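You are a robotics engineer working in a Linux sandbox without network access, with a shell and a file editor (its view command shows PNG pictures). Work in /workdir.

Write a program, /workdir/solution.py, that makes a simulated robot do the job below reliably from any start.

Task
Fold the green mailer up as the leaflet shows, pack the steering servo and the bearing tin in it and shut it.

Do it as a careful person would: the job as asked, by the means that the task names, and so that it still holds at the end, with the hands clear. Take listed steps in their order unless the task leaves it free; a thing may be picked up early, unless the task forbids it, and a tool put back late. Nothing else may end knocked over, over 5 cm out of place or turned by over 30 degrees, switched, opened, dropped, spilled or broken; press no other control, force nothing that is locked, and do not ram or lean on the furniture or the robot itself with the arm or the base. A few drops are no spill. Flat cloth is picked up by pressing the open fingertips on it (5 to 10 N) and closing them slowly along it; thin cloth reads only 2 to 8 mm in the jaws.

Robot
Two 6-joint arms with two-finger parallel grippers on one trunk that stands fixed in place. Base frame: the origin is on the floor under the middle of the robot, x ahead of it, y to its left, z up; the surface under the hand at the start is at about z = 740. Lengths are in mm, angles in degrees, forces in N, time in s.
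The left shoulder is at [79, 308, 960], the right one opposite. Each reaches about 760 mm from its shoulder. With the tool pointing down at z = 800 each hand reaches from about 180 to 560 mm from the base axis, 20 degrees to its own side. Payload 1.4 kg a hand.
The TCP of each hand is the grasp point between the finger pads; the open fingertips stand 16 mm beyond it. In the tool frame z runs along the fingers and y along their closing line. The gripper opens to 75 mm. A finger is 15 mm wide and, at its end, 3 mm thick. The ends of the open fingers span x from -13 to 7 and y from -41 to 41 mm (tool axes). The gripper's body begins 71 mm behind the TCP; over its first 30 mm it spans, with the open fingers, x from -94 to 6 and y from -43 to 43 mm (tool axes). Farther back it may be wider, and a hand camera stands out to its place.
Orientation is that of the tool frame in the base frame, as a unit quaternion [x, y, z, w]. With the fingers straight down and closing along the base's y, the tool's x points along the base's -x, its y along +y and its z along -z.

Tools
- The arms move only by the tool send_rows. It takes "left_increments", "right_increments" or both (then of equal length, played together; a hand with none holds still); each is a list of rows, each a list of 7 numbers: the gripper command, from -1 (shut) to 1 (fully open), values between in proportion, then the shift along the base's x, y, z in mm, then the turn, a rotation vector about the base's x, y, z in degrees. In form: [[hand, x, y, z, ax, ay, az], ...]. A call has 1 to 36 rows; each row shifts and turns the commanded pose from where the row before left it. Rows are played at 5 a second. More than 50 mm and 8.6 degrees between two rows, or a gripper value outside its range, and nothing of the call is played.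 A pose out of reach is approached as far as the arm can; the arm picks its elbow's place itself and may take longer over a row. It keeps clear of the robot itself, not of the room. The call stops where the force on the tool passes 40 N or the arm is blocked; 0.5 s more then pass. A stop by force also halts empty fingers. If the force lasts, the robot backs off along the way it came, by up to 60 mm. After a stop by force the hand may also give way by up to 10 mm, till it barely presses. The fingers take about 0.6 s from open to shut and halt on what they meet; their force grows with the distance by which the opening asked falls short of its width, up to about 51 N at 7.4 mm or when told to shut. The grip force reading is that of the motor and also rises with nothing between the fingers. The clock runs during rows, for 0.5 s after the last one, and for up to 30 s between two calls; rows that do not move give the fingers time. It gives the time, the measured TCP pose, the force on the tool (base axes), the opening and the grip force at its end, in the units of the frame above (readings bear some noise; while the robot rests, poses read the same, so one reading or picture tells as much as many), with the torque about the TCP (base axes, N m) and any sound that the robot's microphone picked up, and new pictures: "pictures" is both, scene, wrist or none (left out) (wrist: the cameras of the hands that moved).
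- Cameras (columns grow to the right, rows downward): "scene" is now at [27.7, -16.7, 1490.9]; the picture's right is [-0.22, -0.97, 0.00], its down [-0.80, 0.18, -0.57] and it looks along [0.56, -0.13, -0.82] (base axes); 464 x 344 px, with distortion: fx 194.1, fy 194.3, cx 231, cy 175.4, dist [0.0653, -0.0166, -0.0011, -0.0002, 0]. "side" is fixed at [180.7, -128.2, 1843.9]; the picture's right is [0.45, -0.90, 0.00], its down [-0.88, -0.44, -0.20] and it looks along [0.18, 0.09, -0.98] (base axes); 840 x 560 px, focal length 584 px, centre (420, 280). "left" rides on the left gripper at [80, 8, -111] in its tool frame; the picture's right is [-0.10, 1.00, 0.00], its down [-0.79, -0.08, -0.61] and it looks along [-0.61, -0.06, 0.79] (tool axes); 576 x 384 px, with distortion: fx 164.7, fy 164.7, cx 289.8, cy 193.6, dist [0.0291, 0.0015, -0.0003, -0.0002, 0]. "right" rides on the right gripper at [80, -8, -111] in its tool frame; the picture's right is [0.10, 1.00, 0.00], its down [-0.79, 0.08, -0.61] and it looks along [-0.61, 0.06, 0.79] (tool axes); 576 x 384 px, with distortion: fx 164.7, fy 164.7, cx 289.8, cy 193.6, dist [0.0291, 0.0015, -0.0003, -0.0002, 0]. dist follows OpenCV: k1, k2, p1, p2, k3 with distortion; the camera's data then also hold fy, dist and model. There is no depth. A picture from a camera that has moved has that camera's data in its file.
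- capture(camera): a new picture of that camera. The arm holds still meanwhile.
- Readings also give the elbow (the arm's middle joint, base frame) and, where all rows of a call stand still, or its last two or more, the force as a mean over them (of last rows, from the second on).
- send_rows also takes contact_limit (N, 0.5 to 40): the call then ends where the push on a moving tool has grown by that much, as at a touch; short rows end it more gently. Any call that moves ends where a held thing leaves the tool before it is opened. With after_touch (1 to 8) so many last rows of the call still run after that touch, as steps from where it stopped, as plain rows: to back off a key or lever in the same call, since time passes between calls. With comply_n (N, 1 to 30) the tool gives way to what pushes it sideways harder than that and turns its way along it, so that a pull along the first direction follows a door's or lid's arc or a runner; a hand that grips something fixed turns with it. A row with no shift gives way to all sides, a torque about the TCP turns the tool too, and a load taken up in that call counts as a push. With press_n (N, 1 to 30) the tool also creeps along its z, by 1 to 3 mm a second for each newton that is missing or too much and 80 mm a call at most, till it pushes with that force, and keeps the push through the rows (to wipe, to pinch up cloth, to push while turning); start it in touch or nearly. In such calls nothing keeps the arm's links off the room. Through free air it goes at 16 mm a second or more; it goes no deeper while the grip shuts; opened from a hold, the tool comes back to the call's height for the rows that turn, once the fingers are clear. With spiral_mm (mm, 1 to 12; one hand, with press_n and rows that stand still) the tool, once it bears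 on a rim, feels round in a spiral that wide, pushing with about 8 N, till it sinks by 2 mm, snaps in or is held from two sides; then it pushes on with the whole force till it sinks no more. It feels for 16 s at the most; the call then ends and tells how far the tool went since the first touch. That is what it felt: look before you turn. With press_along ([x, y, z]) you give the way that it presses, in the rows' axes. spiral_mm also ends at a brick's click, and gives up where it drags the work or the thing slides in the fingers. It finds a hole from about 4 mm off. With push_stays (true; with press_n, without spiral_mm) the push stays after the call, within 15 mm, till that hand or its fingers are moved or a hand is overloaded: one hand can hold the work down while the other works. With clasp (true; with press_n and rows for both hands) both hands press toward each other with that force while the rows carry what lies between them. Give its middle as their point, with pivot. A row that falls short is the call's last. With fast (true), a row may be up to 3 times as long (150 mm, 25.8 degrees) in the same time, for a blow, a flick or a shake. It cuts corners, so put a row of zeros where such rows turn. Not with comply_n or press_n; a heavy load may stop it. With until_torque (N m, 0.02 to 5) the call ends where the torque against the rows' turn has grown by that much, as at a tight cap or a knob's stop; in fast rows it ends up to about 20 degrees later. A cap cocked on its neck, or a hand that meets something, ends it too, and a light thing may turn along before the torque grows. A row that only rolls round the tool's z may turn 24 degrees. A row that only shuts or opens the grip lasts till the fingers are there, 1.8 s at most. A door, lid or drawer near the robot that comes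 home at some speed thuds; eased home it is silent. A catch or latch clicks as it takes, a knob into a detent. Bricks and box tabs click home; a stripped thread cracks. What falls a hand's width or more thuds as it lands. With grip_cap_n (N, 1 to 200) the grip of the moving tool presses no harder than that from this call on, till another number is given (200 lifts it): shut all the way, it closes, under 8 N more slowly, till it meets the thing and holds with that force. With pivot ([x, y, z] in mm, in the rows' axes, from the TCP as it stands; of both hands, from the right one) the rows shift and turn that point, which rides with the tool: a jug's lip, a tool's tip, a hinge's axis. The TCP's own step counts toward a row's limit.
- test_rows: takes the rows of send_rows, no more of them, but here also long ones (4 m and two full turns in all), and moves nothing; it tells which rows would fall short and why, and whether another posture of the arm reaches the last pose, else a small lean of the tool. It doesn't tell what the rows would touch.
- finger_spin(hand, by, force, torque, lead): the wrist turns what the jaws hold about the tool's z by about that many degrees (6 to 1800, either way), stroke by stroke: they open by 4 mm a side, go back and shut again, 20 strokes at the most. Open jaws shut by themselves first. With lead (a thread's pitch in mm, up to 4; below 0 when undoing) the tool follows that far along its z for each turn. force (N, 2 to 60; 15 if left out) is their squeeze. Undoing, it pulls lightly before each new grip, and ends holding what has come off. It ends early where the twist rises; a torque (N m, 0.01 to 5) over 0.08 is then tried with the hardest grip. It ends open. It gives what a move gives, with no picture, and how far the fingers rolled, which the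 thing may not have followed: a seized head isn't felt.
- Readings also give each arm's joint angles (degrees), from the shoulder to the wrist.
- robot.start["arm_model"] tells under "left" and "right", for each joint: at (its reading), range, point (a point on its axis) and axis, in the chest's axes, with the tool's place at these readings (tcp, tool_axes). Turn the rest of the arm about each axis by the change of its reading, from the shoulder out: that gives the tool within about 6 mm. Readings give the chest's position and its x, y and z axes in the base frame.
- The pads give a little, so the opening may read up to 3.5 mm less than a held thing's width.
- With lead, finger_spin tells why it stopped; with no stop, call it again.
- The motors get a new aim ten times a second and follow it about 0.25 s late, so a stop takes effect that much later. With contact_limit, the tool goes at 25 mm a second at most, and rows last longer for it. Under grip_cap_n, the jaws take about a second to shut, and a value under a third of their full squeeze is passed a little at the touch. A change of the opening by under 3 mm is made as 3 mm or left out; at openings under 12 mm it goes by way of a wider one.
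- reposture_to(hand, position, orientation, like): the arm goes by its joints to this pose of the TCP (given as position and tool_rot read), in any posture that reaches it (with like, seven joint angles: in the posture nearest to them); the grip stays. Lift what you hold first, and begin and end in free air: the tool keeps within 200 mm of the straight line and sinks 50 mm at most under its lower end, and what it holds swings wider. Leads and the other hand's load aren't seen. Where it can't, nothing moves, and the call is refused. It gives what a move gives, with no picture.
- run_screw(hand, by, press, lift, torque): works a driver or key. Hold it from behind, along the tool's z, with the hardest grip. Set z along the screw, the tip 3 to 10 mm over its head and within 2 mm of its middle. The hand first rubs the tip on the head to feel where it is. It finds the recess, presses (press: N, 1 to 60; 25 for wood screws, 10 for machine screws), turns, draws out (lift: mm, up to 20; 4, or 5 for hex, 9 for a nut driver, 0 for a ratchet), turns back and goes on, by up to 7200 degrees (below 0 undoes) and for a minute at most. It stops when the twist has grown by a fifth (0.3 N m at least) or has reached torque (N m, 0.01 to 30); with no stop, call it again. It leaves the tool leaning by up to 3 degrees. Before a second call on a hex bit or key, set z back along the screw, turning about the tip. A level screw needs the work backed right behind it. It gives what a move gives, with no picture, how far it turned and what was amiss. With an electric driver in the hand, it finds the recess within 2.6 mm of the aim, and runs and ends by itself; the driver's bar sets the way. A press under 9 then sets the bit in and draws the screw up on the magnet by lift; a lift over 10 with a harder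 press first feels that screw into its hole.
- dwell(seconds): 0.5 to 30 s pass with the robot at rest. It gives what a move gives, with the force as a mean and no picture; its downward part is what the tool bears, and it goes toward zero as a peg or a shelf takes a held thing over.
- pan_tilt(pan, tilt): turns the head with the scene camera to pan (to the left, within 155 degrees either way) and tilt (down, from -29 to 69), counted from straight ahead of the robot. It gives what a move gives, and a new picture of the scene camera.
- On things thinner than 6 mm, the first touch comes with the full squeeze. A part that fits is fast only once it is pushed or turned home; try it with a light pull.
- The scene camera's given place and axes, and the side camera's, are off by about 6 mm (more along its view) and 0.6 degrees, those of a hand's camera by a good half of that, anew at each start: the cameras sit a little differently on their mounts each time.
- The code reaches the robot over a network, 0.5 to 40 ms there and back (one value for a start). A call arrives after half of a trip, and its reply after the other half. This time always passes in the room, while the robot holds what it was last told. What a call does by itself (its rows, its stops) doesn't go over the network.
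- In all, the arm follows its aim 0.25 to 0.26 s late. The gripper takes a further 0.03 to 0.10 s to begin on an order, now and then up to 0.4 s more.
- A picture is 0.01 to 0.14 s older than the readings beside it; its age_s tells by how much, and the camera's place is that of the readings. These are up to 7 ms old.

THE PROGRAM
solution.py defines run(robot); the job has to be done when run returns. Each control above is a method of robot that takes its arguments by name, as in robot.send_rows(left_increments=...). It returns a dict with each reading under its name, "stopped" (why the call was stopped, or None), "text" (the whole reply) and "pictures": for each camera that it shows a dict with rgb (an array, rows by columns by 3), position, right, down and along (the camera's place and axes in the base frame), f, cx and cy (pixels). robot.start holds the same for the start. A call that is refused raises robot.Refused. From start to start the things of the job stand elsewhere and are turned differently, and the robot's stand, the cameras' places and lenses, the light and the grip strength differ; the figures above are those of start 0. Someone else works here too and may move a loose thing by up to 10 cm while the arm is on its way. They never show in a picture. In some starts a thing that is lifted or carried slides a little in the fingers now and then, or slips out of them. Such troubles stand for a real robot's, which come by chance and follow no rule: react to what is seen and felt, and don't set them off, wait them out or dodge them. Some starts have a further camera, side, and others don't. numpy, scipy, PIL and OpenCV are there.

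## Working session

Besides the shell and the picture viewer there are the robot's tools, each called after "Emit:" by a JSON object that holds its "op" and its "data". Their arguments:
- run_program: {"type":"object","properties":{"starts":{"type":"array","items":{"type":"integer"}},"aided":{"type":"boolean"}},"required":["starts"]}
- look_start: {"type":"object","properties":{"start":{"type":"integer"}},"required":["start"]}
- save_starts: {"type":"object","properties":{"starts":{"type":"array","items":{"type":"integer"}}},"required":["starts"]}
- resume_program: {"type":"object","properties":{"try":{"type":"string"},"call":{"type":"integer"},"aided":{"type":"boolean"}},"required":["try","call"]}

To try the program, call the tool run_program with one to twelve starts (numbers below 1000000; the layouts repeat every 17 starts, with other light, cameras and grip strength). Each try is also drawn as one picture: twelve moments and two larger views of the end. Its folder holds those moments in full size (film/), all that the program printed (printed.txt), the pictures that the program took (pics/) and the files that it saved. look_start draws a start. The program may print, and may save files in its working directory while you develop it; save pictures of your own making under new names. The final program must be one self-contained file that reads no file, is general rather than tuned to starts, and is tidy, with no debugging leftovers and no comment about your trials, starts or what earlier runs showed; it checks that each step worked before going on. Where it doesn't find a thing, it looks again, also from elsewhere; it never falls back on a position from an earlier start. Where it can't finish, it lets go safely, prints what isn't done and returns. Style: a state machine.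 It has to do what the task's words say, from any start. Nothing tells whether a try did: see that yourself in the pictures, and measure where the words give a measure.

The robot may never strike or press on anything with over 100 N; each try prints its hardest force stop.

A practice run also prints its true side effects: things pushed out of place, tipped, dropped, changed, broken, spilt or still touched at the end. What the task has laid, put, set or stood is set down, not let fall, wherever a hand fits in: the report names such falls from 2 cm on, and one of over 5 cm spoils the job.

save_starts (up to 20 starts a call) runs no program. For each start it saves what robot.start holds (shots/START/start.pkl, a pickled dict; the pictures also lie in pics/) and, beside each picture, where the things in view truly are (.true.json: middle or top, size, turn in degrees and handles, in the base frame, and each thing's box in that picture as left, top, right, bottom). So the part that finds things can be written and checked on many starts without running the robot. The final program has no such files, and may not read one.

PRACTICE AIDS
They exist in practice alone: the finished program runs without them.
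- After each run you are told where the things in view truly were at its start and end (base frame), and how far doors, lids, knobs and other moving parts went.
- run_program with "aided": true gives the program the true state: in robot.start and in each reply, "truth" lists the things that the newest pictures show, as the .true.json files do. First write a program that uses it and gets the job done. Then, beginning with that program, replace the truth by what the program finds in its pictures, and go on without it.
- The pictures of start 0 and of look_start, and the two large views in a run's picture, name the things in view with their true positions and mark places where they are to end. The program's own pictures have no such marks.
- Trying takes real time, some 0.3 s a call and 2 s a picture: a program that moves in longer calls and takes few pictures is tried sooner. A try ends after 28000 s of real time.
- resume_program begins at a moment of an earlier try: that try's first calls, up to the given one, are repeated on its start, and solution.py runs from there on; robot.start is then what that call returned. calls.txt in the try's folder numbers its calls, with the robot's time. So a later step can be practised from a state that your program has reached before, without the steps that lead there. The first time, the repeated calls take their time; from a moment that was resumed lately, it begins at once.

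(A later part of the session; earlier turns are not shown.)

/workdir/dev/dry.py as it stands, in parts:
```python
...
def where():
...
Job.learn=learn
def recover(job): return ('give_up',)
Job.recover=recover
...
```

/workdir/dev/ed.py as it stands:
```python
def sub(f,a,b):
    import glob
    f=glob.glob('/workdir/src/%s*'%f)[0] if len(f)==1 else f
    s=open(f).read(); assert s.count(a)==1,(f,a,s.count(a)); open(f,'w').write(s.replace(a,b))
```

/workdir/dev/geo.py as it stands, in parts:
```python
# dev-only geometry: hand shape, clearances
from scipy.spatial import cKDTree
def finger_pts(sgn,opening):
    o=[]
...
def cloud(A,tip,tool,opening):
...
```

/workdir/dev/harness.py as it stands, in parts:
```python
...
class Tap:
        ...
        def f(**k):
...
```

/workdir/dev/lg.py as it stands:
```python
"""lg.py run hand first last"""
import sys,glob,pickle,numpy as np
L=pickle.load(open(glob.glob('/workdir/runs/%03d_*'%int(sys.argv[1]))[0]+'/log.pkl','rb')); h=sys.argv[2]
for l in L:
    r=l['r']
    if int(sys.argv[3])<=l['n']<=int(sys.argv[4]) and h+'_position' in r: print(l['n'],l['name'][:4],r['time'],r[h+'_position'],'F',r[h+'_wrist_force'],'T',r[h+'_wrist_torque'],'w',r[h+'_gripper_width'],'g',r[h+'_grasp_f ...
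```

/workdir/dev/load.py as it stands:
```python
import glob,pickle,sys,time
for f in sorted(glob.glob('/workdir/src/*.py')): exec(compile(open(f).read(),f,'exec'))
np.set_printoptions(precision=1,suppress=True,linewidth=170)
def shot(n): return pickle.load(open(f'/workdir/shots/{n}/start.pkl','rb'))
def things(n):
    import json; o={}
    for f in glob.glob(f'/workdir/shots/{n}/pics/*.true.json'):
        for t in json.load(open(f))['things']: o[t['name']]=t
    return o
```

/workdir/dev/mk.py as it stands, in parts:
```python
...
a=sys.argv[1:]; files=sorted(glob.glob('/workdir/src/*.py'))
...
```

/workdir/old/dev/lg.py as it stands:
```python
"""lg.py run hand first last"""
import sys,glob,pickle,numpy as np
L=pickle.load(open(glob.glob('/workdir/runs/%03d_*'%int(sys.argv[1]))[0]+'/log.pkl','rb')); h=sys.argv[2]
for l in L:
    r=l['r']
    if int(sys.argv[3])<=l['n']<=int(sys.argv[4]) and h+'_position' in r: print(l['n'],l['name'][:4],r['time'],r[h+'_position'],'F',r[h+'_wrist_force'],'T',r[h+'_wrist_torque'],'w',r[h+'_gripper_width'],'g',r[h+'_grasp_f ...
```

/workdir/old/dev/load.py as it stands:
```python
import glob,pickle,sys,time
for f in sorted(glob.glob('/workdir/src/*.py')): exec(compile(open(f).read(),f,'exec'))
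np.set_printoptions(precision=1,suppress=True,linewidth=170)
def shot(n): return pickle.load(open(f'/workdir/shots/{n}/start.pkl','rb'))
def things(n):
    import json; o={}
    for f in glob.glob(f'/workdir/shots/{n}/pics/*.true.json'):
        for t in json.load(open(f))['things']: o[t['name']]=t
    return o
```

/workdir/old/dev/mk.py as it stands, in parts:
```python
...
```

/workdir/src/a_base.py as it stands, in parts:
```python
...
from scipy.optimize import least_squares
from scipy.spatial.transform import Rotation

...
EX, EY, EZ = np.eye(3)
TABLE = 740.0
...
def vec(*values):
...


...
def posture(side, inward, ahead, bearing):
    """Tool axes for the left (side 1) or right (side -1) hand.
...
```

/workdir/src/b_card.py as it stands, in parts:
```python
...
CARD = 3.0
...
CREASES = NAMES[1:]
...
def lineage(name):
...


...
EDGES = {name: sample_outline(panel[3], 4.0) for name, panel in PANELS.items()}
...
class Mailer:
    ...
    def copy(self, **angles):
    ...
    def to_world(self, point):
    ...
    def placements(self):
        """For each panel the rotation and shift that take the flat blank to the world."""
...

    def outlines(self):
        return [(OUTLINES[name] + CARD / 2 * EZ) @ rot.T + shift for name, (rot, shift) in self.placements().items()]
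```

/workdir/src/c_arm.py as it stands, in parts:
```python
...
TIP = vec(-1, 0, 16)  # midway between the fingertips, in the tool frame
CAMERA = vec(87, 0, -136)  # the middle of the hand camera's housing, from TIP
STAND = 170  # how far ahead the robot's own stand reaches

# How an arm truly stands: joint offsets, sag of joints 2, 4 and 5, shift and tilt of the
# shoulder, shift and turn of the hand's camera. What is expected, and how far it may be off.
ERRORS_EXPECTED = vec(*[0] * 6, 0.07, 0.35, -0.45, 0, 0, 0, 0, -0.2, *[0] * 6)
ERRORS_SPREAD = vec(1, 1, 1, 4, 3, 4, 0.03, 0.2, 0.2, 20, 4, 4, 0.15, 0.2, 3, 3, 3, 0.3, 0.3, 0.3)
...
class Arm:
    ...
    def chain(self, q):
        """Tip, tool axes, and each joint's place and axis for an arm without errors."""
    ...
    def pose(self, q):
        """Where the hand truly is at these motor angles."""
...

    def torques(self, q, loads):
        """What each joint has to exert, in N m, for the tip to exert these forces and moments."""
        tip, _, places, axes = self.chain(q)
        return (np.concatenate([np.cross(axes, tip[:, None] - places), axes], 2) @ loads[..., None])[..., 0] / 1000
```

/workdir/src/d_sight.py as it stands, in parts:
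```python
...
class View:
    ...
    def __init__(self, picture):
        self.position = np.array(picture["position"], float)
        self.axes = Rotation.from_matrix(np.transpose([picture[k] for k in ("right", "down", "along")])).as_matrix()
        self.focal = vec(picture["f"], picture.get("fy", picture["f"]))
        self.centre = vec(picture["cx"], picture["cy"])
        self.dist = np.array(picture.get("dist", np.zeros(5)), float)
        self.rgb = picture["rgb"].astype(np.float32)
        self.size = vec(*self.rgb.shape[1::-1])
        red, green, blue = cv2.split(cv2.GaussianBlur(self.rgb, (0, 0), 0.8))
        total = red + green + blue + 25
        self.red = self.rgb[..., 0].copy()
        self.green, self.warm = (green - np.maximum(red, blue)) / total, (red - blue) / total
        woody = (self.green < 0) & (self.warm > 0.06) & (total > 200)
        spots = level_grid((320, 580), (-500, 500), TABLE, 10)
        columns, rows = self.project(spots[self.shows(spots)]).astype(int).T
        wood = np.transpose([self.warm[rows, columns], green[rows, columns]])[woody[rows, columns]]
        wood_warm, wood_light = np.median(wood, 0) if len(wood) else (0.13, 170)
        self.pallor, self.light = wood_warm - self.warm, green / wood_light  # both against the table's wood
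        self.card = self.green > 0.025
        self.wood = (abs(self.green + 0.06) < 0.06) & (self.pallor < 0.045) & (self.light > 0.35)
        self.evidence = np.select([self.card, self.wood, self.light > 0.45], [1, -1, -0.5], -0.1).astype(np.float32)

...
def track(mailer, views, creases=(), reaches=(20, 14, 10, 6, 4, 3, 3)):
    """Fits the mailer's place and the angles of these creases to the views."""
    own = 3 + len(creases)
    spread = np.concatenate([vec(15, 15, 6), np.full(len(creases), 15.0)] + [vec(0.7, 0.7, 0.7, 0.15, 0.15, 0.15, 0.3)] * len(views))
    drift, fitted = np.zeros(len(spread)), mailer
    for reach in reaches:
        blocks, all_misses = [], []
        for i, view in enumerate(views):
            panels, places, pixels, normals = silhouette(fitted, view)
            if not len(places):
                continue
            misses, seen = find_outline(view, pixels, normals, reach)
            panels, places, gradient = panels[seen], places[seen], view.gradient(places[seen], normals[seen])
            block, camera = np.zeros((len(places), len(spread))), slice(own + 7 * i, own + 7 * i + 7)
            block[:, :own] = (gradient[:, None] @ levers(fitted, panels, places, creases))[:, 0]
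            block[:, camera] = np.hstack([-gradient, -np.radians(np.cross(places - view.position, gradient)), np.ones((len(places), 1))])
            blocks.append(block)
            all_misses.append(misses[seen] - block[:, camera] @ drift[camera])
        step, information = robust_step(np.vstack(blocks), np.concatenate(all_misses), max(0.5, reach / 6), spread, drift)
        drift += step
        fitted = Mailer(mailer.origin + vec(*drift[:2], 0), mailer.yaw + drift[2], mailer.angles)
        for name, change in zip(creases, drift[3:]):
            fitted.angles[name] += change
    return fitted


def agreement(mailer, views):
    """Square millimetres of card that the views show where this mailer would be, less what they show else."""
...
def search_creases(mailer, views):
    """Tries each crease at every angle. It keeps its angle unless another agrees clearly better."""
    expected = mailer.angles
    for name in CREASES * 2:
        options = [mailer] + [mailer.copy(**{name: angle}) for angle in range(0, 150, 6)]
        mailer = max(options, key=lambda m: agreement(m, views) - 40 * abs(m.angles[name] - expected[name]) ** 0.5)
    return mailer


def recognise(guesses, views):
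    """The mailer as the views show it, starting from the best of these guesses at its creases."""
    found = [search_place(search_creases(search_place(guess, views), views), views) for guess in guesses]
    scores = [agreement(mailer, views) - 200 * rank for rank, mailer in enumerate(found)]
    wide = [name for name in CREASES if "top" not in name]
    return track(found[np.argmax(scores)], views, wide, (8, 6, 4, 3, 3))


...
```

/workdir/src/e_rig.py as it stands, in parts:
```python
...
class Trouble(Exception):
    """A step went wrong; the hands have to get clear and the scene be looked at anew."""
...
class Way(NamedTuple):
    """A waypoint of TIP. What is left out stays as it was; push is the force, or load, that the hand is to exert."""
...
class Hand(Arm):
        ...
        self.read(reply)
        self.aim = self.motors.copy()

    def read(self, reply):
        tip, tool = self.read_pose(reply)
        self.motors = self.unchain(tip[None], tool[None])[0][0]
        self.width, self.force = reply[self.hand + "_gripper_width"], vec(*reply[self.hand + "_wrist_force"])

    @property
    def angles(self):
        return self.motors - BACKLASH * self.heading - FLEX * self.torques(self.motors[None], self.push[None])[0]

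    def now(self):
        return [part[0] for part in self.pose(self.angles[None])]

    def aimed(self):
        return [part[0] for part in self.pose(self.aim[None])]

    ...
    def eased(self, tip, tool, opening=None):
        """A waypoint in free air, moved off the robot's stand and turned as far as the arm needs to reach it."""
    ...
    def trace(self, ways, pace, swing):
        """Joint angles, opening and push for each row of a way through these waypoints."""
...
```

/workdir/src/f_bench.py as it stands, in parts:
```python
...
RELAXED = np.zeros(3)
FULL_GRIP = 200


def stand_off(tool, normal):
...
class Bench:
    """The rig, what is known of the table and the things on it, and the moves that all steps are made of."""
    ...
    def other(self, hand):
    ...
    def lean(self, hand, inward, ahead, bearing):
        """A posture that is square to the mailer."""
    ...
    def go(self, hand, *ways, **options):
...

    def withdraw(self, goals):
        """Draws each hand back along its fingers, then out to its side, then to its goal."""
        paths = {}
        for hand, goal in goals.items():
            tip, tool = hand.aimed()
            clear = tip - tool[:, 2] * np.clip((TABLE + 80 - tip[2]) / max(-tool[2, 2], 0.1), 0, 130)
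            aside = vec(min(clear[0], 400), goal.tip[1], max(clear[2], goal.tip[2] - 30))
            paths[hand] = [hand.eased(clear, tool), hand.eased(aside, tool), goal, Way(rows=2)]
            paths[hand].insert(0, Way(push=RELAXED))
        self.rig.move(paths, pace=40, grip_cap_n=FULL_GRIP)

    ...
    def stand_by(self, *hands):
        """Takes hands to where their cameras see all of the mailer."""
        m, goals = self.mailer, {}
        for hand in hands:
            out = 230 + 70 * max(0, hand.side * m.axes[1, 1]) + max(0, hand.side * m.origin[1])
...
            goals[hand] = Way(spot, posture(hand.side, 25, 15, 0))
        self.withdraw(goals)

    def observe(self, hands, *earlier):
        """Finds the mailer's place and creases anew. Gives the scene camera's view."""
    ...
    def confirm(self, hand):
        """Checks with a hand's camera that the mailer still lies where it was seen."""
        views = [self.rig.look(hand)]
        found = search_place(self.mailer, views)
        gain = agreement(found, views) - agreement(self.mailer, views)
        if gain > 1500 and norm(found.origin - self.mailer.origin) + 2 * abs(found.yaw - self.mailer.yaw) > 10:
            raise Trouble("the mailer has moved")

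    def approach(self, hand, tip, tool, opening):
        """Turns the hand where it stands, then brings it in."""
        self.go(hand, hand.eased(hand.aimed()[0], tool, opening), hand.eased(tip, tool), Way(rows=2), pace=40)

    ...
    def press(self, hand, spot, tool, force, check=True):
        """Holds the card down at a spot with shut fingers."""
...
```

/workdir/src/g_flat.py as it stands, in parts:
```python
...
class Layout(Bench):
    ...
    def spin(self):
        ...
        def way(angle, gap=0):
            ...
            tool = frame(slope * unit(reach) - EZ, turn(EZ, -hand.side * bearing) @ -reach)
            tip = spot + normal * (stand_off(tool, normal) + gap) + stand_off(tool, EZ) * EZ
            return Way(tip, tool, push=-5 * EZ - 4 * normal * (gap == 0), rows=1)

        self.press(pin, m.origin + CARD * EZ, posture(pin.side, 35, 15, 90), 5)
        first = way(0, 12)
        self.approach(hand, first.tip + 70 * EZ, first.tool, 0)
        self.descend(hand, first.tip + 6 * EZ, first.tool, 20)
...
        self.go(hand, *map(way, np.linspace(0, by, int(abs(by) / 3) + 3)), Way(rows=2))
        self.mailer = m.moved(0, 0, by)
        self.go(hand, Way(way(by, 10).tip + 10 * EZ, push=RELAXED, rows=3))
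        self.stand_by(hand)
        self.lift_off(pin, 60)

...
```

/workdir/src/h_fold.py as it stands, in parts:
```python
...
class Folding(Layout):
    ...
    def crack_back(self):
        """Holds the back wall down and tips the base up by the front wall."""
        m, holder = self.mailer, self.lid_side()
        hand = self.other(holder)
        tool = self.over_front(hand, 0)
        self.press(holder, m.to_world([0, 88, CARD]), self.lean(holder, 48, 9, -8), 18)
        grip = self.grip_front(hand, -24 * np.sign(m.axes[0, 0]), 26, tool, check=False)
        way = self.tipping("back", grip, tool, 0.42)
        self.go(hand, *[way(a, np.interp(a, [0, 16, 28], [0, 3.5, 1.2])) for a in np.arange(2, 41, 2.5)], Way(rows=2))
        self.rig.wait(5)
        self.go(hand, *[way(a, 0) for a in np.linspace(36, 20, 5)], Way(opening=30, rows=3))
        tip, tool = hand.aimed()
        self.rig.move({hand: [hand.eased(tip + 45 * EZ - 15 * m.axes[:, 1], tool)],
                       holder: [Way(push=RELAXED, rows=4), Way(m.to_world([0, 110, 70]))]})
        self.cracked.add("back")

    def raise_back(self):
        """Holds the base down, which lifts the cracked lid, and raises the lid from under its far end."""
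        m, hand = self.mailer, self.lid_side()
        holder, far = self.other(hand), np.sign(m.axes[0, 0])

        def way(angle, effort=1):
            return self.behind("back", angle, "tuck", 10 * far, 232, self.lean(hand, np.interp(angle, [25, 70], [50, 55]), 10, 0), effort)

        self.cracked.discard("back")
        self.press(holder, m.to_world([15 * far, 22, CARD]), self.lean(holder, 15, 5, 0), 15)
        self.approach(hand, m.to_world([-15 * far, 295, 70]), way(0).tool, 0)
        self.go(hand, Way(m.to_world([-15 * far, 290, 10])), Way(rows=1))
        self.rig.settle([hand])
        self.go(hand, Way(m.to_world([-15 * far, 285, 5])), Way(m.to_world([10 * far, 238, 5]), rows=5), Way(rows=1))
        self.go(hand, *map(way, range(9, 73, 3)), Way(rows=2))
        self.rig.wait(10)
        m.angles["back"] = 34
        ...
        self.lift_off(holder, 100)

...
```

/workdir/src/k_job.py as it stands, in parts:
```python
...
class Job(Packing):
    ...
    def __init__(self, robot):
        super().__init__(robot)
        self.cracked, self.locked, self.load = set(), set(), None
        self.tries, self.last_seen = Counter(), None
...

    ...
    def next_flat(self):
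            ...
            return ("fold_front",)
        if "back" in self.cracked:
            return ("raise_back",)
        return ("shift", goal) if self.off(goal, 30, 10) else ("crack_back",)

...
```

View /workdir/tmp/a.png

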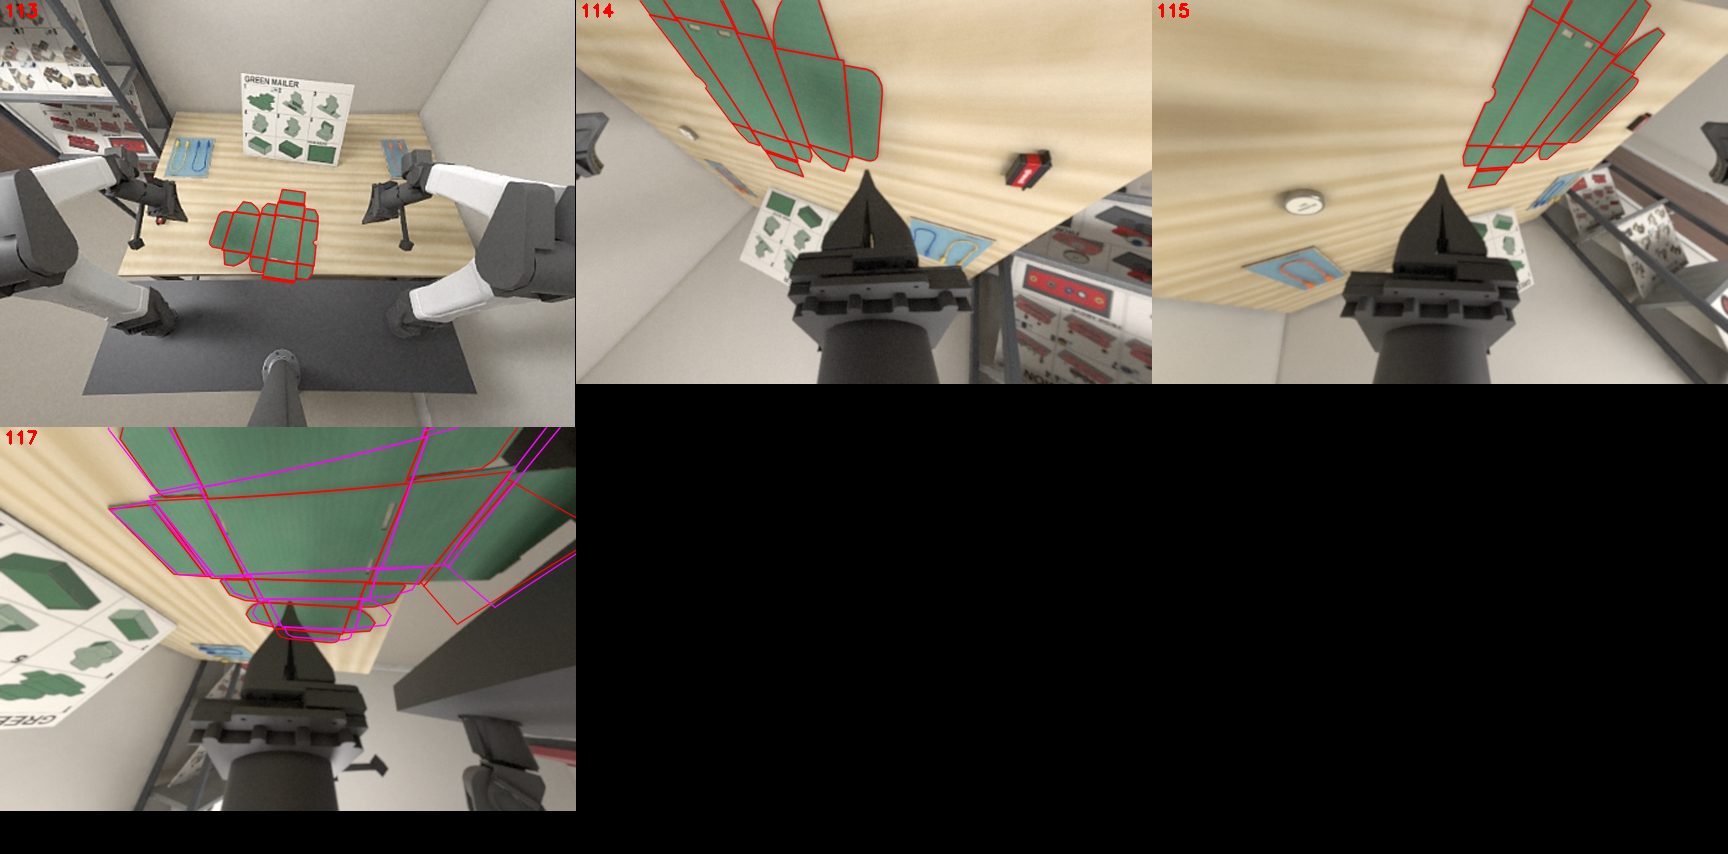

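```bash
cd /workdir; python3 - <<'E'
exec(open('/workdir/dev/ed.py').read())
sub('d',"[1, -1, -0.5], -0.1)","[1, -1, -0.5], 0)")
sub('d',"""    expected = mailer.angles
    for name in CREASES * 2:
        options = [mailer] + [mailer.copy(**{name: angle}) for angle in range(0, 150, 6)]
        mailer = max(options, key=lambda m: agreement(m, views) - 40 * abs(m.angles[name] - expected[name]) ** 0.5)
""","""    expected = mailer.angles
    for name in CREASES * 2:
        options = [mailer] + [mailer.copy(**{name: angle}) for angle in range(0, 150, 6)]
        doubt = 40 if mailer.is_raised(name) else 200
        mailer = max(options, key=lambda m: agreement(m, views) - doubt * abs(m.angles[name] - expected[name]) ** 0.5)
""")
sub('d',"""    scores = [agreement(mailer, views) - 200 * rank for rank, mailer in enumerate(found)]
    wide = [name for name in CREASES if "top" not in name]
    return track(found[np.argmax(scores)], views, wide, (8, 6, 4, 3, 3))""","""    best = found[np.argmax([agreement(mailer, views) - 200 * rank for rank, mailer in enumerate(found)])]
    return track(best, views, [name for name in CREASES if best.is_raised(name) and "top" not in name], (8, 6, 4, 3, 3))""")
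sub('b',"""    @property
    def axes(self):""","""    def is_raised(self, panel):
        return abs(self.angles[panel]) > 3 or sum(self.angles[name] for name in lineage(panel)) > 20

    @property
    def axes(self):""")
sub('f',"""        gain = agreement(found, views) - agreement(self.mailer, views)
        if gain > 1500 and norm""","""        better = agreement(found, views) > 1.07 * agreement(self.mailer, views) + 500
        if better and norm""")
E
python3 dev/mk.py -r 57 96 -x "STOP=lambda job: job.tries['recover',]>=2"
```

```text
/workdir/runs/057_start15/ck_0096_spin.pkl
```

Emit:
{"op": "resume_program", "data": {"try": "057_start15", "call": 96, "aided": true}}

```text
start 15: the program ran to its end; ended at 547 s after 175 calls; force stops 1, the hardest at 40 N; side effects: none; picture: runs/058_start15/film.png
truly, at the start (base frame, mm): green mailer middle [364.0, -44.0, 741.0], turned -73.0 degrees; steering servo middle [481.0, 223.0, 750.0], turned -75.0 degrees; green mailer inside top [367.0, -43.0, 743.0], turned -73.0 degrees; bearing tin middle [467.0, -410.0, 748.0], turned -74.0 degrees; green mailer left outer wall middle [328.0, 71.0, 741.0], turned to -0.0 degrees (shut 90.0, open 0.0); green mailer left wall top middle [318.0, 102.0, 741.0], turned to 0.0 degrees (shut 90.0, open 0.0); green mailer left inner wall middle [308.0, 133.0, 741.0], turned to 0.0 degrees (shut 90.0, open 0.0); green mailer left back ear middle [409.0, 86.0, 741.0], turned to 0.0 degrees (shut 90.0, open 0.0); green mailer left front ear middle [252.0, 37.0, 741.0], turned to -0.0 degrees (shut 90.0, open 0.0); green mailer back wall middle [443.0, -19.0, 741.0], turned to -0.0 degrees (shut 90.0, open 0.0); green mailer front wall middle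 [284.0, -69.0, 741.0], turned to 0.0 degrees (shut 90.0, open 0.0); green mailer left lid wing middle [492.0, 102.0, 741.0], turned to 0.0 degrees (shut 90.0, open 0.0); green mailer lid middle [521.0, 5.0, 741.0], turned to -0.0 degrees (shut 90.0, open 0.0); green mailer right outer wall middle [400.0, -159.0, 741.0], turned to -0.0 degrees (shut 90.0, open 0.0); green mailer right back ear middle [475.0, -126.0, 741.0], turned to 0.0 degrees (shut 90.0, open 0.0); green mailer right front ear middle [318.0, -175.0, 741.0], turned to -0.0 degrees (shut 90.0, open 0.0)
truly, at the end (base frame, mm): green mailer middle [361.0, -3.0, 741.0], turned -90.0 degrees; steering servo middle [415.0, 457.0, 750.0], turned 2.0 degrees; green mailer inside top [365.0, -3.0, 743.0], turned -90.0 degrees; bearing tin middle [467.0, -410.0, 748.0], turned -74.0 degrees; green mailer left inner wall middle [361.0, 182.0, 742.0], turned to -0.3 degrees (shut 90.0, open 0.0); green mailer right inner wall middle [360.0, -189.0, 742.0], turned to 0.2 degrees (shut 90.0, open 0.0); green mailer left wall top middle [361.0, 150.0, 742.0], turned to -0.2 degrees (shut 90.0, open 0.0); green mailer right wall top middle [360.0, -157.0, 742.0], turned to 0.8 degrees (shut 90.0, open 0.0); green mailer left front ear middle [304.0, 108.0, 769.0], turned to -0.6 degrees (shut 90.0, open 0.0); green mailer right front ear middle [303.0, -114.0, 769.0], turned to -0.5 degrees (shut 90.0, open 0.0); green mailer left lid wing middle [419.0, 97.0, 853.0], turned to 2.1 degrees (shut 90.0, open 0.0); green mailer right lid wing middle [419.0, -105.0, 853.0], turned to 0.6 degrees (shut 90.0, open 0.0); green mailer left outer wall middle [361.0, 117.0, 742.0], turned to 0.3 degrees (shut 90.0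, open 0.0); green mailer right outer wall middle [360.0, -124.0, 741.0], turned to -0.0 degrees (shut 90.0, open 0.0); green mailer left back ear middle [418.0, 108.0, 769.0], turned to -0.6 degrees (shut 90.0, open 0.0); green mailer right back ear middle [418.0, -115.0, 769.0], turned to -0.6 degrees (shut 90.0, open 0.0)
truly, parts that move: green mailer left outer wall turns from 90 (shut) to 0 (open) degrees: -0 at the start, -0 to 0.8 on the way, 0.3 at the end; green mailer left wall top turns from 90 (shut) to 0 (open) degrees: 0 at the start, -3.4 to 0 on the way, -0.2 at the end; green mailer left inner wall turns from 90 (shut) to 0 (open) degrees: 0 at the start, -0.6 to 0.1 on the way, -0.3 at the end; green mailer left back ear turns from 90 (shut) to 0 (open) degrees: 0 at the start, -2.3 to 0.1 on the way, -0.6 at the end; green mailer left front ear turns from 90 (shut) to 0 (open) degrees: -0 at the start, -13.3 to 0.1 on the way, -0.6 at the end; green mailer back wall turns from 90 (shut) to 0 (open) degrees: -0 at the start, -0 to 84.2 on the way, 84.2 at the end; green mailer front wall turns from 90 (shut) to 0 (open) degrees: 0 at the start, 0 to 141.2 on the way, 83.7 at the end; green mailer left lid wing turns from 90 (shut) to 0 (open) degrees: 0 at the start, 0 to 2.1 on the way, 2.1 at the end
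271 END inspect
```

```bash
cd /workdir; cat runs/058*/log.txt | cut -c1-200
```

```text
96 spin
    106 spin>go_ in row 3 (left hand): the force on the tool passed its limit at 40 N (th
  !! 106 spin: stopped in row 3 (left hand): the force on the tool passed its limit at 40 N (the readings are from after the stop); the commanded pose is now the measured one
106 recover
     (339,-8) -62 e(1,0) -0.4 
113 spin
     (318,5) -8 e(1,1) -0.7 
134 slide
     (363,-4) -7 e(0,1) -0.1 
146 crack_front
     (364,-0) -7 e(0,1) -0.3  front=15(-1)
162 fold_front
     (364,-0) -7 e(-0,1) -0.2  front=84(+2)
183 crack_back
     (363,-0) -7 e(-1,-1) -0.4 TILT15 front=83(+9) back=15(-15) oR=1(+7)
205 raise_back
     (364,-1) -7 e(0,1) -0.3  back=32(-1)
226 shift 
     (353,0) -90 e(0,1) 0.1  front=84(+48) back=29(-1) feR=-1(-8) feL=-1(-6)
243 fold_back
     (351,0) -90 e(-1,0) -0.5  front=84(+48) back=84(+0) lid=8(-1) feR=-0(-8)
259 shift 
  !! 268 shift: the front wall isn't in the jaws
268 recover
271 END inspect
```

```bash
cd /workdir; ls runs | tail -2; python3 dev/lg.py 58 left 103 106 | cut -c1-130; python3 dev/reobs.py 58 205 243
```

```text
057_start15
058_start15
103 send 180.5 [574.4, -70.6, 769.7] F [-7.0, 4.1, 1.2] T [-0.05, -0.07, -0.07] w 0.0 g 44.1 {} 
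104 send 181.2 [575.2, -71.0, 770.8] F [-7.7, 4.2, 1.1] T [-0.04, -0.07, -0.01] w 0.0 g 44.2 {} 
105 send 182.2 [577.8, -66.3, 766.1] F [-5.8, 4.5, 0.9] T [-0.04, -0.05, 0.08] w 0.0 g 43.5 {} 
106 send 183.3 [574.8, -65.3, 757.3] F [-0.7, 1.4, 0.0] T [-0.01, 0.01, 0.03] w 0.0 g 0.0 {} stopped in row 3 (left hand): the for
205 observe 3.6s share 0.985 [-1.2 -0.6  0. ] -0.4 score-truth 30812 front=83(+9) back=15(-15) oR=1(+7)
243 observe 3.9s share 0.988 [0.1 1.2 0. ] 0.1 score-truth 204 front=84(+48) feR=-1(-8) feL=-1(-6)
```

View /workdir/tmp/a.png

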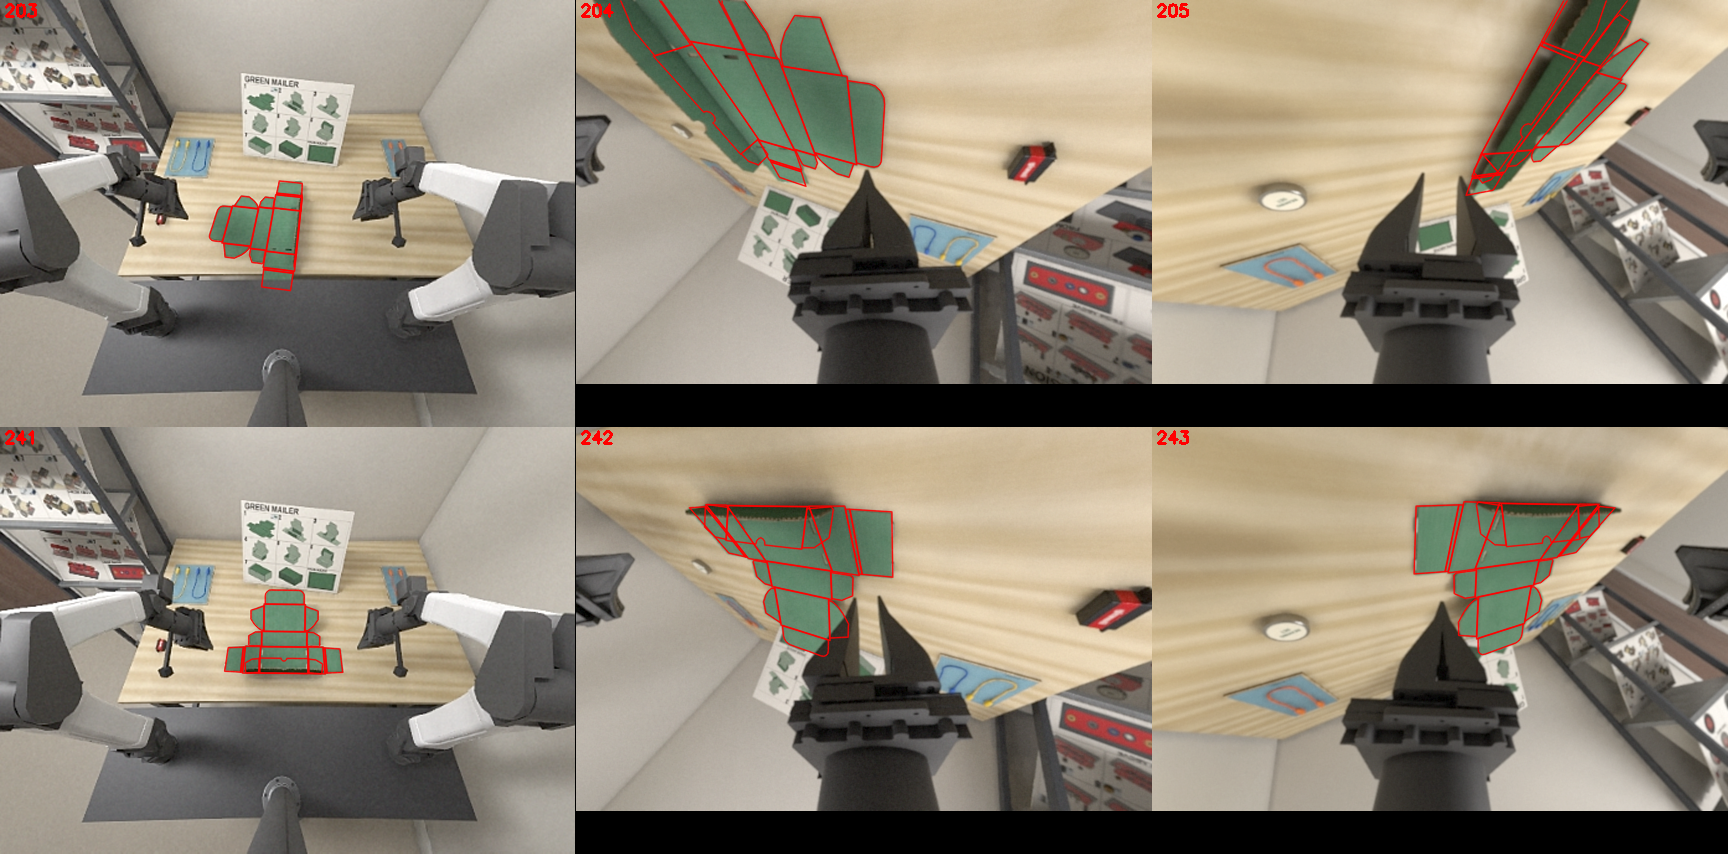

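```bash
cd /workdir; python3 - <<'E'
exec(open('/workdir/dev/ed.py').read())
sub('d',"range(0, 150, 6)]","range(0, 91, 6)]")
sub('d',"""            fitted.angles[name] += change
""","""            fitted.angles[name] = np.clip(fitted.angles[name] + change, -8, 100)
""")
sub('f',"""        \"\"\"Takes hands to where their cameras see all of the mailer.\"\"\"""","""        \"\"\"Takes hands to where their cameras see all of the mailer, and no wall edge-on for both.\"\"\"""")
sub('f',"""            spot = vec(np.clip(m.origin[0] - 20, 335, 420), hand.side * out, TABLE + 130)
            goals[hand] = Way(spot, posture(hand.side, 25, 15, 0))
""","""            ahead, lean = (70, (28, 5, 65)) if hand is self.right and m.axes[0, 1] > 0.7 else (-20, (25, 15, 0))
            spot = vec(np.clip(m.origin[0], 355, 420) + ahead, hand.side * out, TABLE + 130)
            goals[hand] = Way(spot, posture(hand.side, *lean))
""")
sub('g',"""        self.go(hand, first._replace(rows=3), Way(rows=3), way(0)._replace(rows=3))
""","""        self.go(hand, Way(first.tip, push=-EZ, rows=6), Way(rows=2), Way(push=first.push, rows=4), way(0)._replace(rows=4))
""")
sub('h',"""        self.cracked.add("back")
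""","""        return ("raise_back",)
""")
sub('h',"""        self.cracked.discard("back")
        self.press(holder, m.to_world([15 * far, 22, CARD]), self.lean(holder, 15, 5, 0), 15)
""","""        self.press(holder, m.to_world([15 * far, 22, CARD]), self.lean(holder, 15, 5, 0), 15, check=False)
        self.mailer.angles["back"] = max(m.angles["back"], 10)
        self.observe([hand])
        m = self.mailer
        if m.angles["back"] < 4:
            raise Trouble("the lid still lies flat")
""")
sub('k',"""        if "back" in self.cracked:
""","""        if angles["back"] > 5:
""")
sub('k',"self.cracked, self.locked, self.load = set(), set(), None","self.locked, self.load = set(), None")
E
python3 dev/mk.py -r 58 183 -x "STOP=lambda job: job.tries['recover',]>=3"
```

```text
/workdir/runs/058_start15/ck_0183_crack_back.pkl
```

Emit:
{"op": "resume_program", "data": {"try": "058_start15", "call": 183, "aided": true}}

```text
start 15: the program ran to its end; ended at 457 s after 52 calls; force stops 1, the hardest at 40 N; side effects: none; picture: runs/059_start15/film.png
truly, at the start (base frame, mm): green mailer middle [364.0, -44.0, 741.0], turned -73.0 degrees; steering servo middle [481.0, 223.0, 750.0], turned -75.0 degrees; green mailer inside top [367.0, -43.0, 743.0], turned -73.0 degrees; bearing tin middle [467.0, -410.0, 748.0], turned -74.0 degrees; green mailer left outer wall middle [328.0, 71.0, 741.0], turned to -0.0 degrees (shut 90.0, open 0.0); green mailer left wall top middle [318.0, 102.0, 741.0], turned to 0.0 degrees (shut 90.0, open 0.0); green mailer left inner wall middle [308.0, 133.0, 741.0], turned to 0.0 degrees (shut 90.0, open 0.0); green mailer left back ear middle [409.0, 86.0, 741.0], turned to 0.0 degrees (shut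 90.0, open 0.0); green mailer left front ear middle [252.0, 37.0, 741.0], turned to -0.0 degrees (shut 90.0, open 0.0); green mailer back wall middle [443.0, -19.0, 741.0], turned to -0.0 degrees (shut 90.0, open 0.0); green mailer front wall middle [284.0, -69.0, 741.0], turned to 0.0 degrees (shut 90.0, open 0.0); green mailer left lid wing middle [492.0, 102.0, 741.0], turned to 0.0 degrees (shut 90.0, open 0.0); green mailer lid middle [521.0, 5.0, 741.0], turned to -0.0 degrees (shut 90.0, open 0.0); green mailer right outer wall middle [400.0, -159.0, 741.0], turned to -0.0 degrees (shut 90.0, open 0.0); green mailer right back ear middle [475.0, -126.0, 741.0], turned to 0.0 degrees (shut 90.0, open 0.0); green mailer right front ear middle [318.0, -175.0, 741.0], turned to -0.0 degrees (shut 90.0, open 0.0)
truly, at the end (base frame, mm): green mailer middle [439.0, -280.0, 770.0], turned 15.0 degrees; steering servo middle [415.0, 457.0, 750.0], turned 2.0 degrees; green mailer inside top [438.0, -276.0, 770.0], turned 15.0 degrees; bearing tin middle [467.0, -410.0, 748.0], turned -74.0 degrees; green mailer left front ear middle [341.0, -342.0, 825.0], turned to -0.6 degrees (shut 90.0, open 0.0); green mailer left inner wall middle [260.0, -327.0, 771.0], turned to -0.7 degrees (shut 90.0, open 0.0); green mailer left wall top middle [291.0, -319.0, 771.0], turned to -0.6 degrees (shut 90.0, open 0.0); green mailer left outer wall middle [323.0, -310.0, 771.0], turned to 0.6 degrees (shut 90.0, open 0.0); green mailer front wall middle [448.0, -313.0, 826.0], turned to 82.3 degrees (shut 90.0, open 0.0); green mailer left back ear middle [313.0, -237.0, 742.0], turned to 0.1 degrees (shut 90.0, open 0.0); green mailer back wall middle [420.0, -207.0, 742.0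], turned to 31.4 degrees (shut 90.0, open 0.0); green mailer left lid wing middle [302.0, -153.0, 742.0], turned to 0.2 degrees (shut 90.0, open 0.0); green mailer right front ear middle [556.0, -285.0, 825.0], turned to -0.6 degrees (shut 90.0, open 0.0); green mailer right outer wall middle [556.0, -249.0, 771.0], turned to 0.4 degrees (shut 90.0, open 0.0); green mailer lid middle [399.0, -128.0, 742.0], turned to 0.5 degrees (shut 90.0, open 0.0); green mailer right wall top middle [588.0, -241.0, 771.0], turned to -0.0 degrees (shut 90.0, open 0.0)
truly, parts that move: green mailer left outer wall turns from 90 (shut) to 0 (open) degrees: -0 at the start, -0 to 1.2 on the way, 0.6 at the end; green mailer left wall top turns from 90 (shut) to 0 (open) degrees: 0 at the start, -4.5 to 0 on the way, -0.6 at the end; green mailer left inner wall turns from 90 (shut) to 0 (open) degrees: 0 at the start, -0.7 to 0.1 on the way, -0.7 at the end; green mailer left back ear turns from 90 (shut) to 0 (open) degrees: 0 at the start, 0 to 0.1 on the way, 0.1 at the end; green mailer left front ear turns from 90 (shut) to 0 (open) degrees: -0 at the start, -13.3 to 0.1 on the way, -0.6 at the end; green mailer back wall turns from 90 (shut) to 0 (open) degrees: -0 at the start, -0 to 63.8 on the way, 31.4 at the end; green mailer front wall turns from 90 (shut) to 0 (open) degrees: 0 at the start, 0 to 141.2 on the way, 82.3 at the end; green mailer left lid wing turns from 90 (shut) to 0 (open) degrees: 0 at the start, 0 to 0.2 on the way, 0.2 at the end
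235 END inspect
```

```bash
cd /workdir; cat runs/059*/log.txt | cut -c1-200
```

```text
183 crack_back
200 raise_back
     (363,-1) -7 e(-1,1) -0.4  back=14(+0)
     (363,-1) -7 e(-0,1) -0.3  back=32(-1)
223 shift 
  !! 225 shift: the mailer has moved
225 recover
     (427,-265) 20 e(-4,11) 4.1 TILT32
  !! 232 inspect: the mailer doesn't look as expected
232 recover
235 END inspect
```

```bash
cd /workdir; python3 dev/lg.py 59 left 220 228 | cut -c1-150;  python3 dev/lg.py 59 right 220 228 | cut -c1-150; python3 dev/reobs.py 59 223 225
```

```text
220 send 433.4 [345.9, 300.4, 883.9] F [2.0, 1.6, 0.2] T [-0.06, 0.03, -0.04] w 0.0 g 43.6 {} 
224 send 439.9 [368.3, -62.5, 863.4] F [-4.3, 5.7, -1.3] T [-0.05, 0.03, -0.04] w 29.6 g 0.0 {} 
226 send 441.6 [367.9, -62.3, 863.4] F [-3.7, 4.9, 0.2] T [-0.02, -0.02, -0.02] w 43.5 g 0.1 {} 
227 send 446.4 [244.9, 433.3, 966.8] F [3.1, 1.6, 1.4] T [-0.06, -0.09, 0.06] w 43.5 g 0.0 {} 
220 send 433.4 [349.4, -243.6, 890.1] F [4.5, 0.9, -1.0] T [-0.03, 0.06, -0.05] w 0.0 g 44.1 {} 
224 send 439.9 [349.0, -243.7, 889.9] F [3.4, -0.2, 0.5] T [-0.04, 0.08, -0.04] w 0.0 g 43.6 {} 
226 send 441.6 [348.8, -243.9, 889.7] F [2.3, 0.0, -0.4] T [-0.02, 0.01, -0.02] w 0.0 g 44.2 {} 
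227 send 446.4 [238.7, -462.4, 970.8] F [1.6, -3.4, 1.7] T [0.02, -0.03, 0.05] w 0.0 g 43.6 {} 
223 observe 2.3s share 0.993 [-0.2  0.8  0. ] -0.3 score-truth 449 
225 confirm [  0. 352.   0.] 32.0 gain 136569 of -136569
```

View /workdir/tmp/a.png

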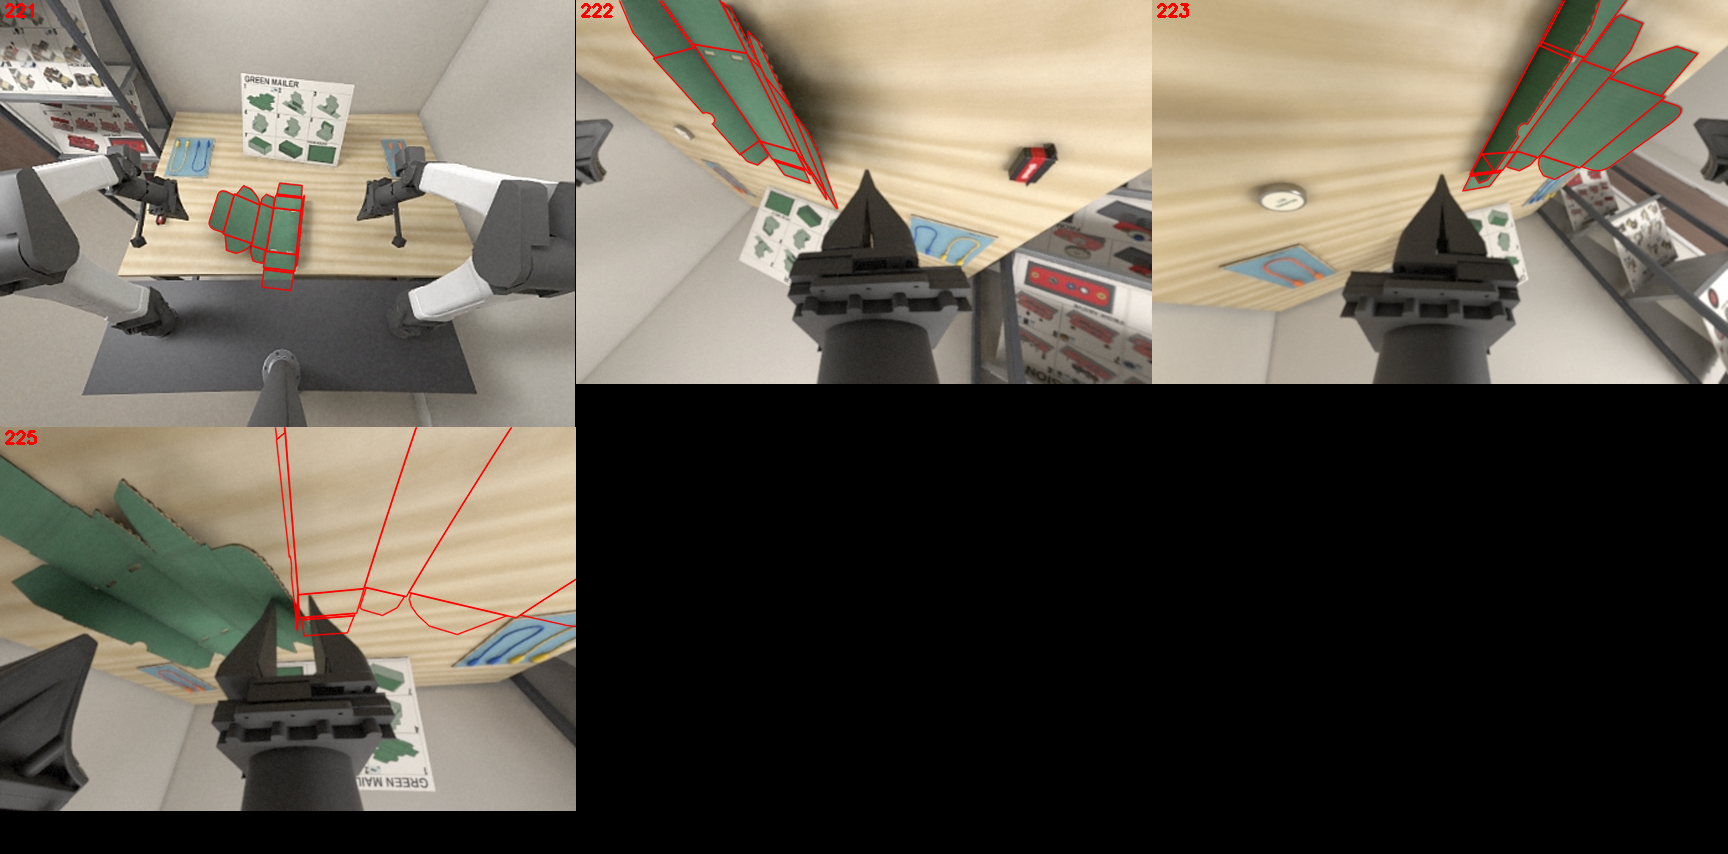

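```bash
cd /workdir; python3 - <<'E'
exec(open('/workdir/dev/ed.py').read())
sub('a',"from scipy.spatial.transform","from scipy.spatial import cKDTree\nfrom scipy.spatial.transform")
sub('c',"STAND = 170  # how far ahead the robot's own stand reaches\n","""STAND = 170  # how far ahead the robot's own stand reaches
# Balls, from TIP, that cover a finger and the hand's body: x, y, z and radius.
FINGER = np.array([(0, 2, -4, 7), (-6, 3, -16, 13), (-14, 5, -31, 15), (-36, 7, -46, 15), (-5, 7, -50, 14), (-66, 10, -62, 15)])
BODY = np.array([(x, y, -85, 24) for x in (-75, -43, -11) for y in (-27, 27)] + [(-43, 0, -130, 35), (35, 0, -142, 18), (*CAMERA, 33)])
""")
sub('c',"""    def torques(self, q, loads):""","""    def balls(self, q, openings):
        \"\"\"Middles and radii of balls that cover the hand and the forearm, in all of these postures.\"\"\"
        (tips, tools), places = self.pose(q), self.chain(q)[2]
        fingers = [(FINGER[:, :3] + openings[:, None, None] / 2 * EY) * vec(1, s, 1) for s in (1, -1)]
        own = np.concatenate([*fingers, np.tile(BODY[:, :3], (len(q), 1, 1))], 1)
        forearm = np.linspace(places[:, 3], places[:, 2], 6, axis=1)
        middles = np.concatenate([tips[:, None] + own @ tools.transpose(0, 2, 1), places[:, 4:], forearm], 1)
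        return middles.reshape(-1, 3), np.tile(np.r_[FINGER[:, 3], FINGER[:, 3], BODY[:, 3], 36, 32, [44] * 6], len(q))

    def torques(self, q, loads):""")
sub('b',"""    def outlines(self):""","""    def cloud(self):
        \"\"\"Points all over the card.\"\"\"
        rims = [EDGES[name][0][::2] @ rot.T + shift for name, (rot, shift) in self.placements().items()]
        return np.vstack([rim.mean(0) + share * (rim - rim.mean(0)) for rim in rims for share in (1, 0.75, 0.5, 0.2)])

    def outlines(self):""")
sub('f',"""    def withdraw(self, goals):""","""    def clearance(self, hand, ways):
        \"\"\"How near the hand comes, along these waypoints, to the card, the robot and what stands at the back.\"\"\"
        try:
            middles, radii = hand.balls(*hand.trace(ways, 20, 7)[:2])
        except Trouble:
            return -np.inf
        other, (x, y, z) = self.other(hand), middles.T
        their_middles, their_radii = other.balls(other.aim[None], vec(other.opening))
        gaps = [(norm(middles[:, None] - their_middles, axis=2) - their_radii).min(1) - 15, z - TABLE + 15,
                np.hypot(np.maximum(x - STAND, 0), np.maximum(abs(z - 882) - 13, 0))]
        if self.mailer:
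            gaps.append(cKDTree(self.mailer.cloud()).query(middles)[0])
            gaps.append(np.maximum(self.table.far + 0.2 * (z - TABLE) - x, abs(y) - 260))
        return (np.min(gaps, 0) - radii).min()

    def route(self, hand, before, first, last, after):
        \"\"\"Waypoints from first to last, straight or by the least detour that keeps clear, between other waypoints.\"\"\"
        best = (-np.inf, [*before, first, last, *after])
        for rank, detour in enumerate(DETOURS):
            middle = [hand.eased(way.tip + detour, way.tool, way.opening) for way in (first, last)] if rank else []
            ways = [*before, first, *middle, last, *after]
            score = min(self.clearance(hand, ways), 25) - rank
            if score > best[0]:
                best = score, ways
            if best[0] >= 24 - rank:
                break
        return best[1]

    def withdraw(self, goals):""")
sub('f',"""            paths[hand] = [hand.eased(clear, tool), hand.eased(aside, tool), goal, Way(rows=2)]
            paths[hand].insert(0, Way(push=RELAXED))
""","""            paths[hand] = self.route(hand, [Way(push=RELAXED)], hand.eased(clear, tool), hand.eased(aside, tool), [goal, Way(rows=2)])
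""")
sub('f',"""        self.go(hand, hand.eased(hand.aimed()[0], tool, opening), hand.eased(tip, tool), Way(rows=2), pace=40)""",
"""        first, last = hand.eased(hand.aimed()[0], tool, opening), hand.eased(tip, tool)
        self.go(hand, *self.route(hand, [], first, last, [Way(rows=2)]), pace=40)""")
sub('f',"FULL_GRIP = 200\n","""FULL_GRIP = 200
DETOURS = [vec(x, 0, z) for x, z in ((0, 0), (0, 35), (-35, 0), (-35, 35), (0, 70), (-70, 0), (-70, 50), (0, 110), (35, 35))]
""")
s=open('dev/dry.py').read()
s+='''
for k,v in ROUTES.items(): print('   route',k,v)
'''
s=s.replace("def recover(job)","""ROUTES={}; _r=Bench.route
def route(job,hand,b,f,l,a):
    w=_r(job,hand,b,f,l,a); c=job.clearance(hand,w); d=len(w)>len(b)+len(a)+2
    if d or c<15: ROUTES.setdefault(where().split(':')[0],[]).append('%d%s %.0f>%.0f%s'%(N,hand.mark,job.clearance(hand,[*b,f,l,*a]),c,tuple(map(int,(w[len(b)+1].tip-f.tip)[::2])) if d else ''))
    return w
Bench.route=route
def recover(job)""")
open('dev/dry.py','w').write(s)
E
(python3 dev/dry.py "[15]" > tmp/d1.txt 2>&1 &  python3 dev/dry.py "[5]" > tmp/d2.txt 2>&1; wait); grep -h "route\|learn\|rror\|pair\|body" tmp/d1.txt tmp/d2.txt | cut -c1-250
```

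```text
  File "/workdir/dev/dry.py", line 59, in learn
    paths[hand] = self.route(hand, [Way(push=RELAXED)], hand.eased(clear, tool), hand.eased(aside, tool), [goal, Way(rows=2)])
  File "/workdir/dev/dry.py", line 65, in route
  File "/workdir/src/f_bench.py", line 65, in route
IndexError: index 3 is out of bounds for axis 1 with size 3
  File "/workdir/dev/dry.py", line 59, in learn
    paths[hand] = self.route(hand, [Way(push=RELAXED)], hand.eased(clear, tool), hand.eased(aside, tool), [goal, Way(rows=2)])
  File "/workdir/dev/dry.py", line 65, in route
  File "/workdir/src/f_bench.py", line 65, in route
IndexError: index 3 is out of bounds for axis 1 with size 3
```

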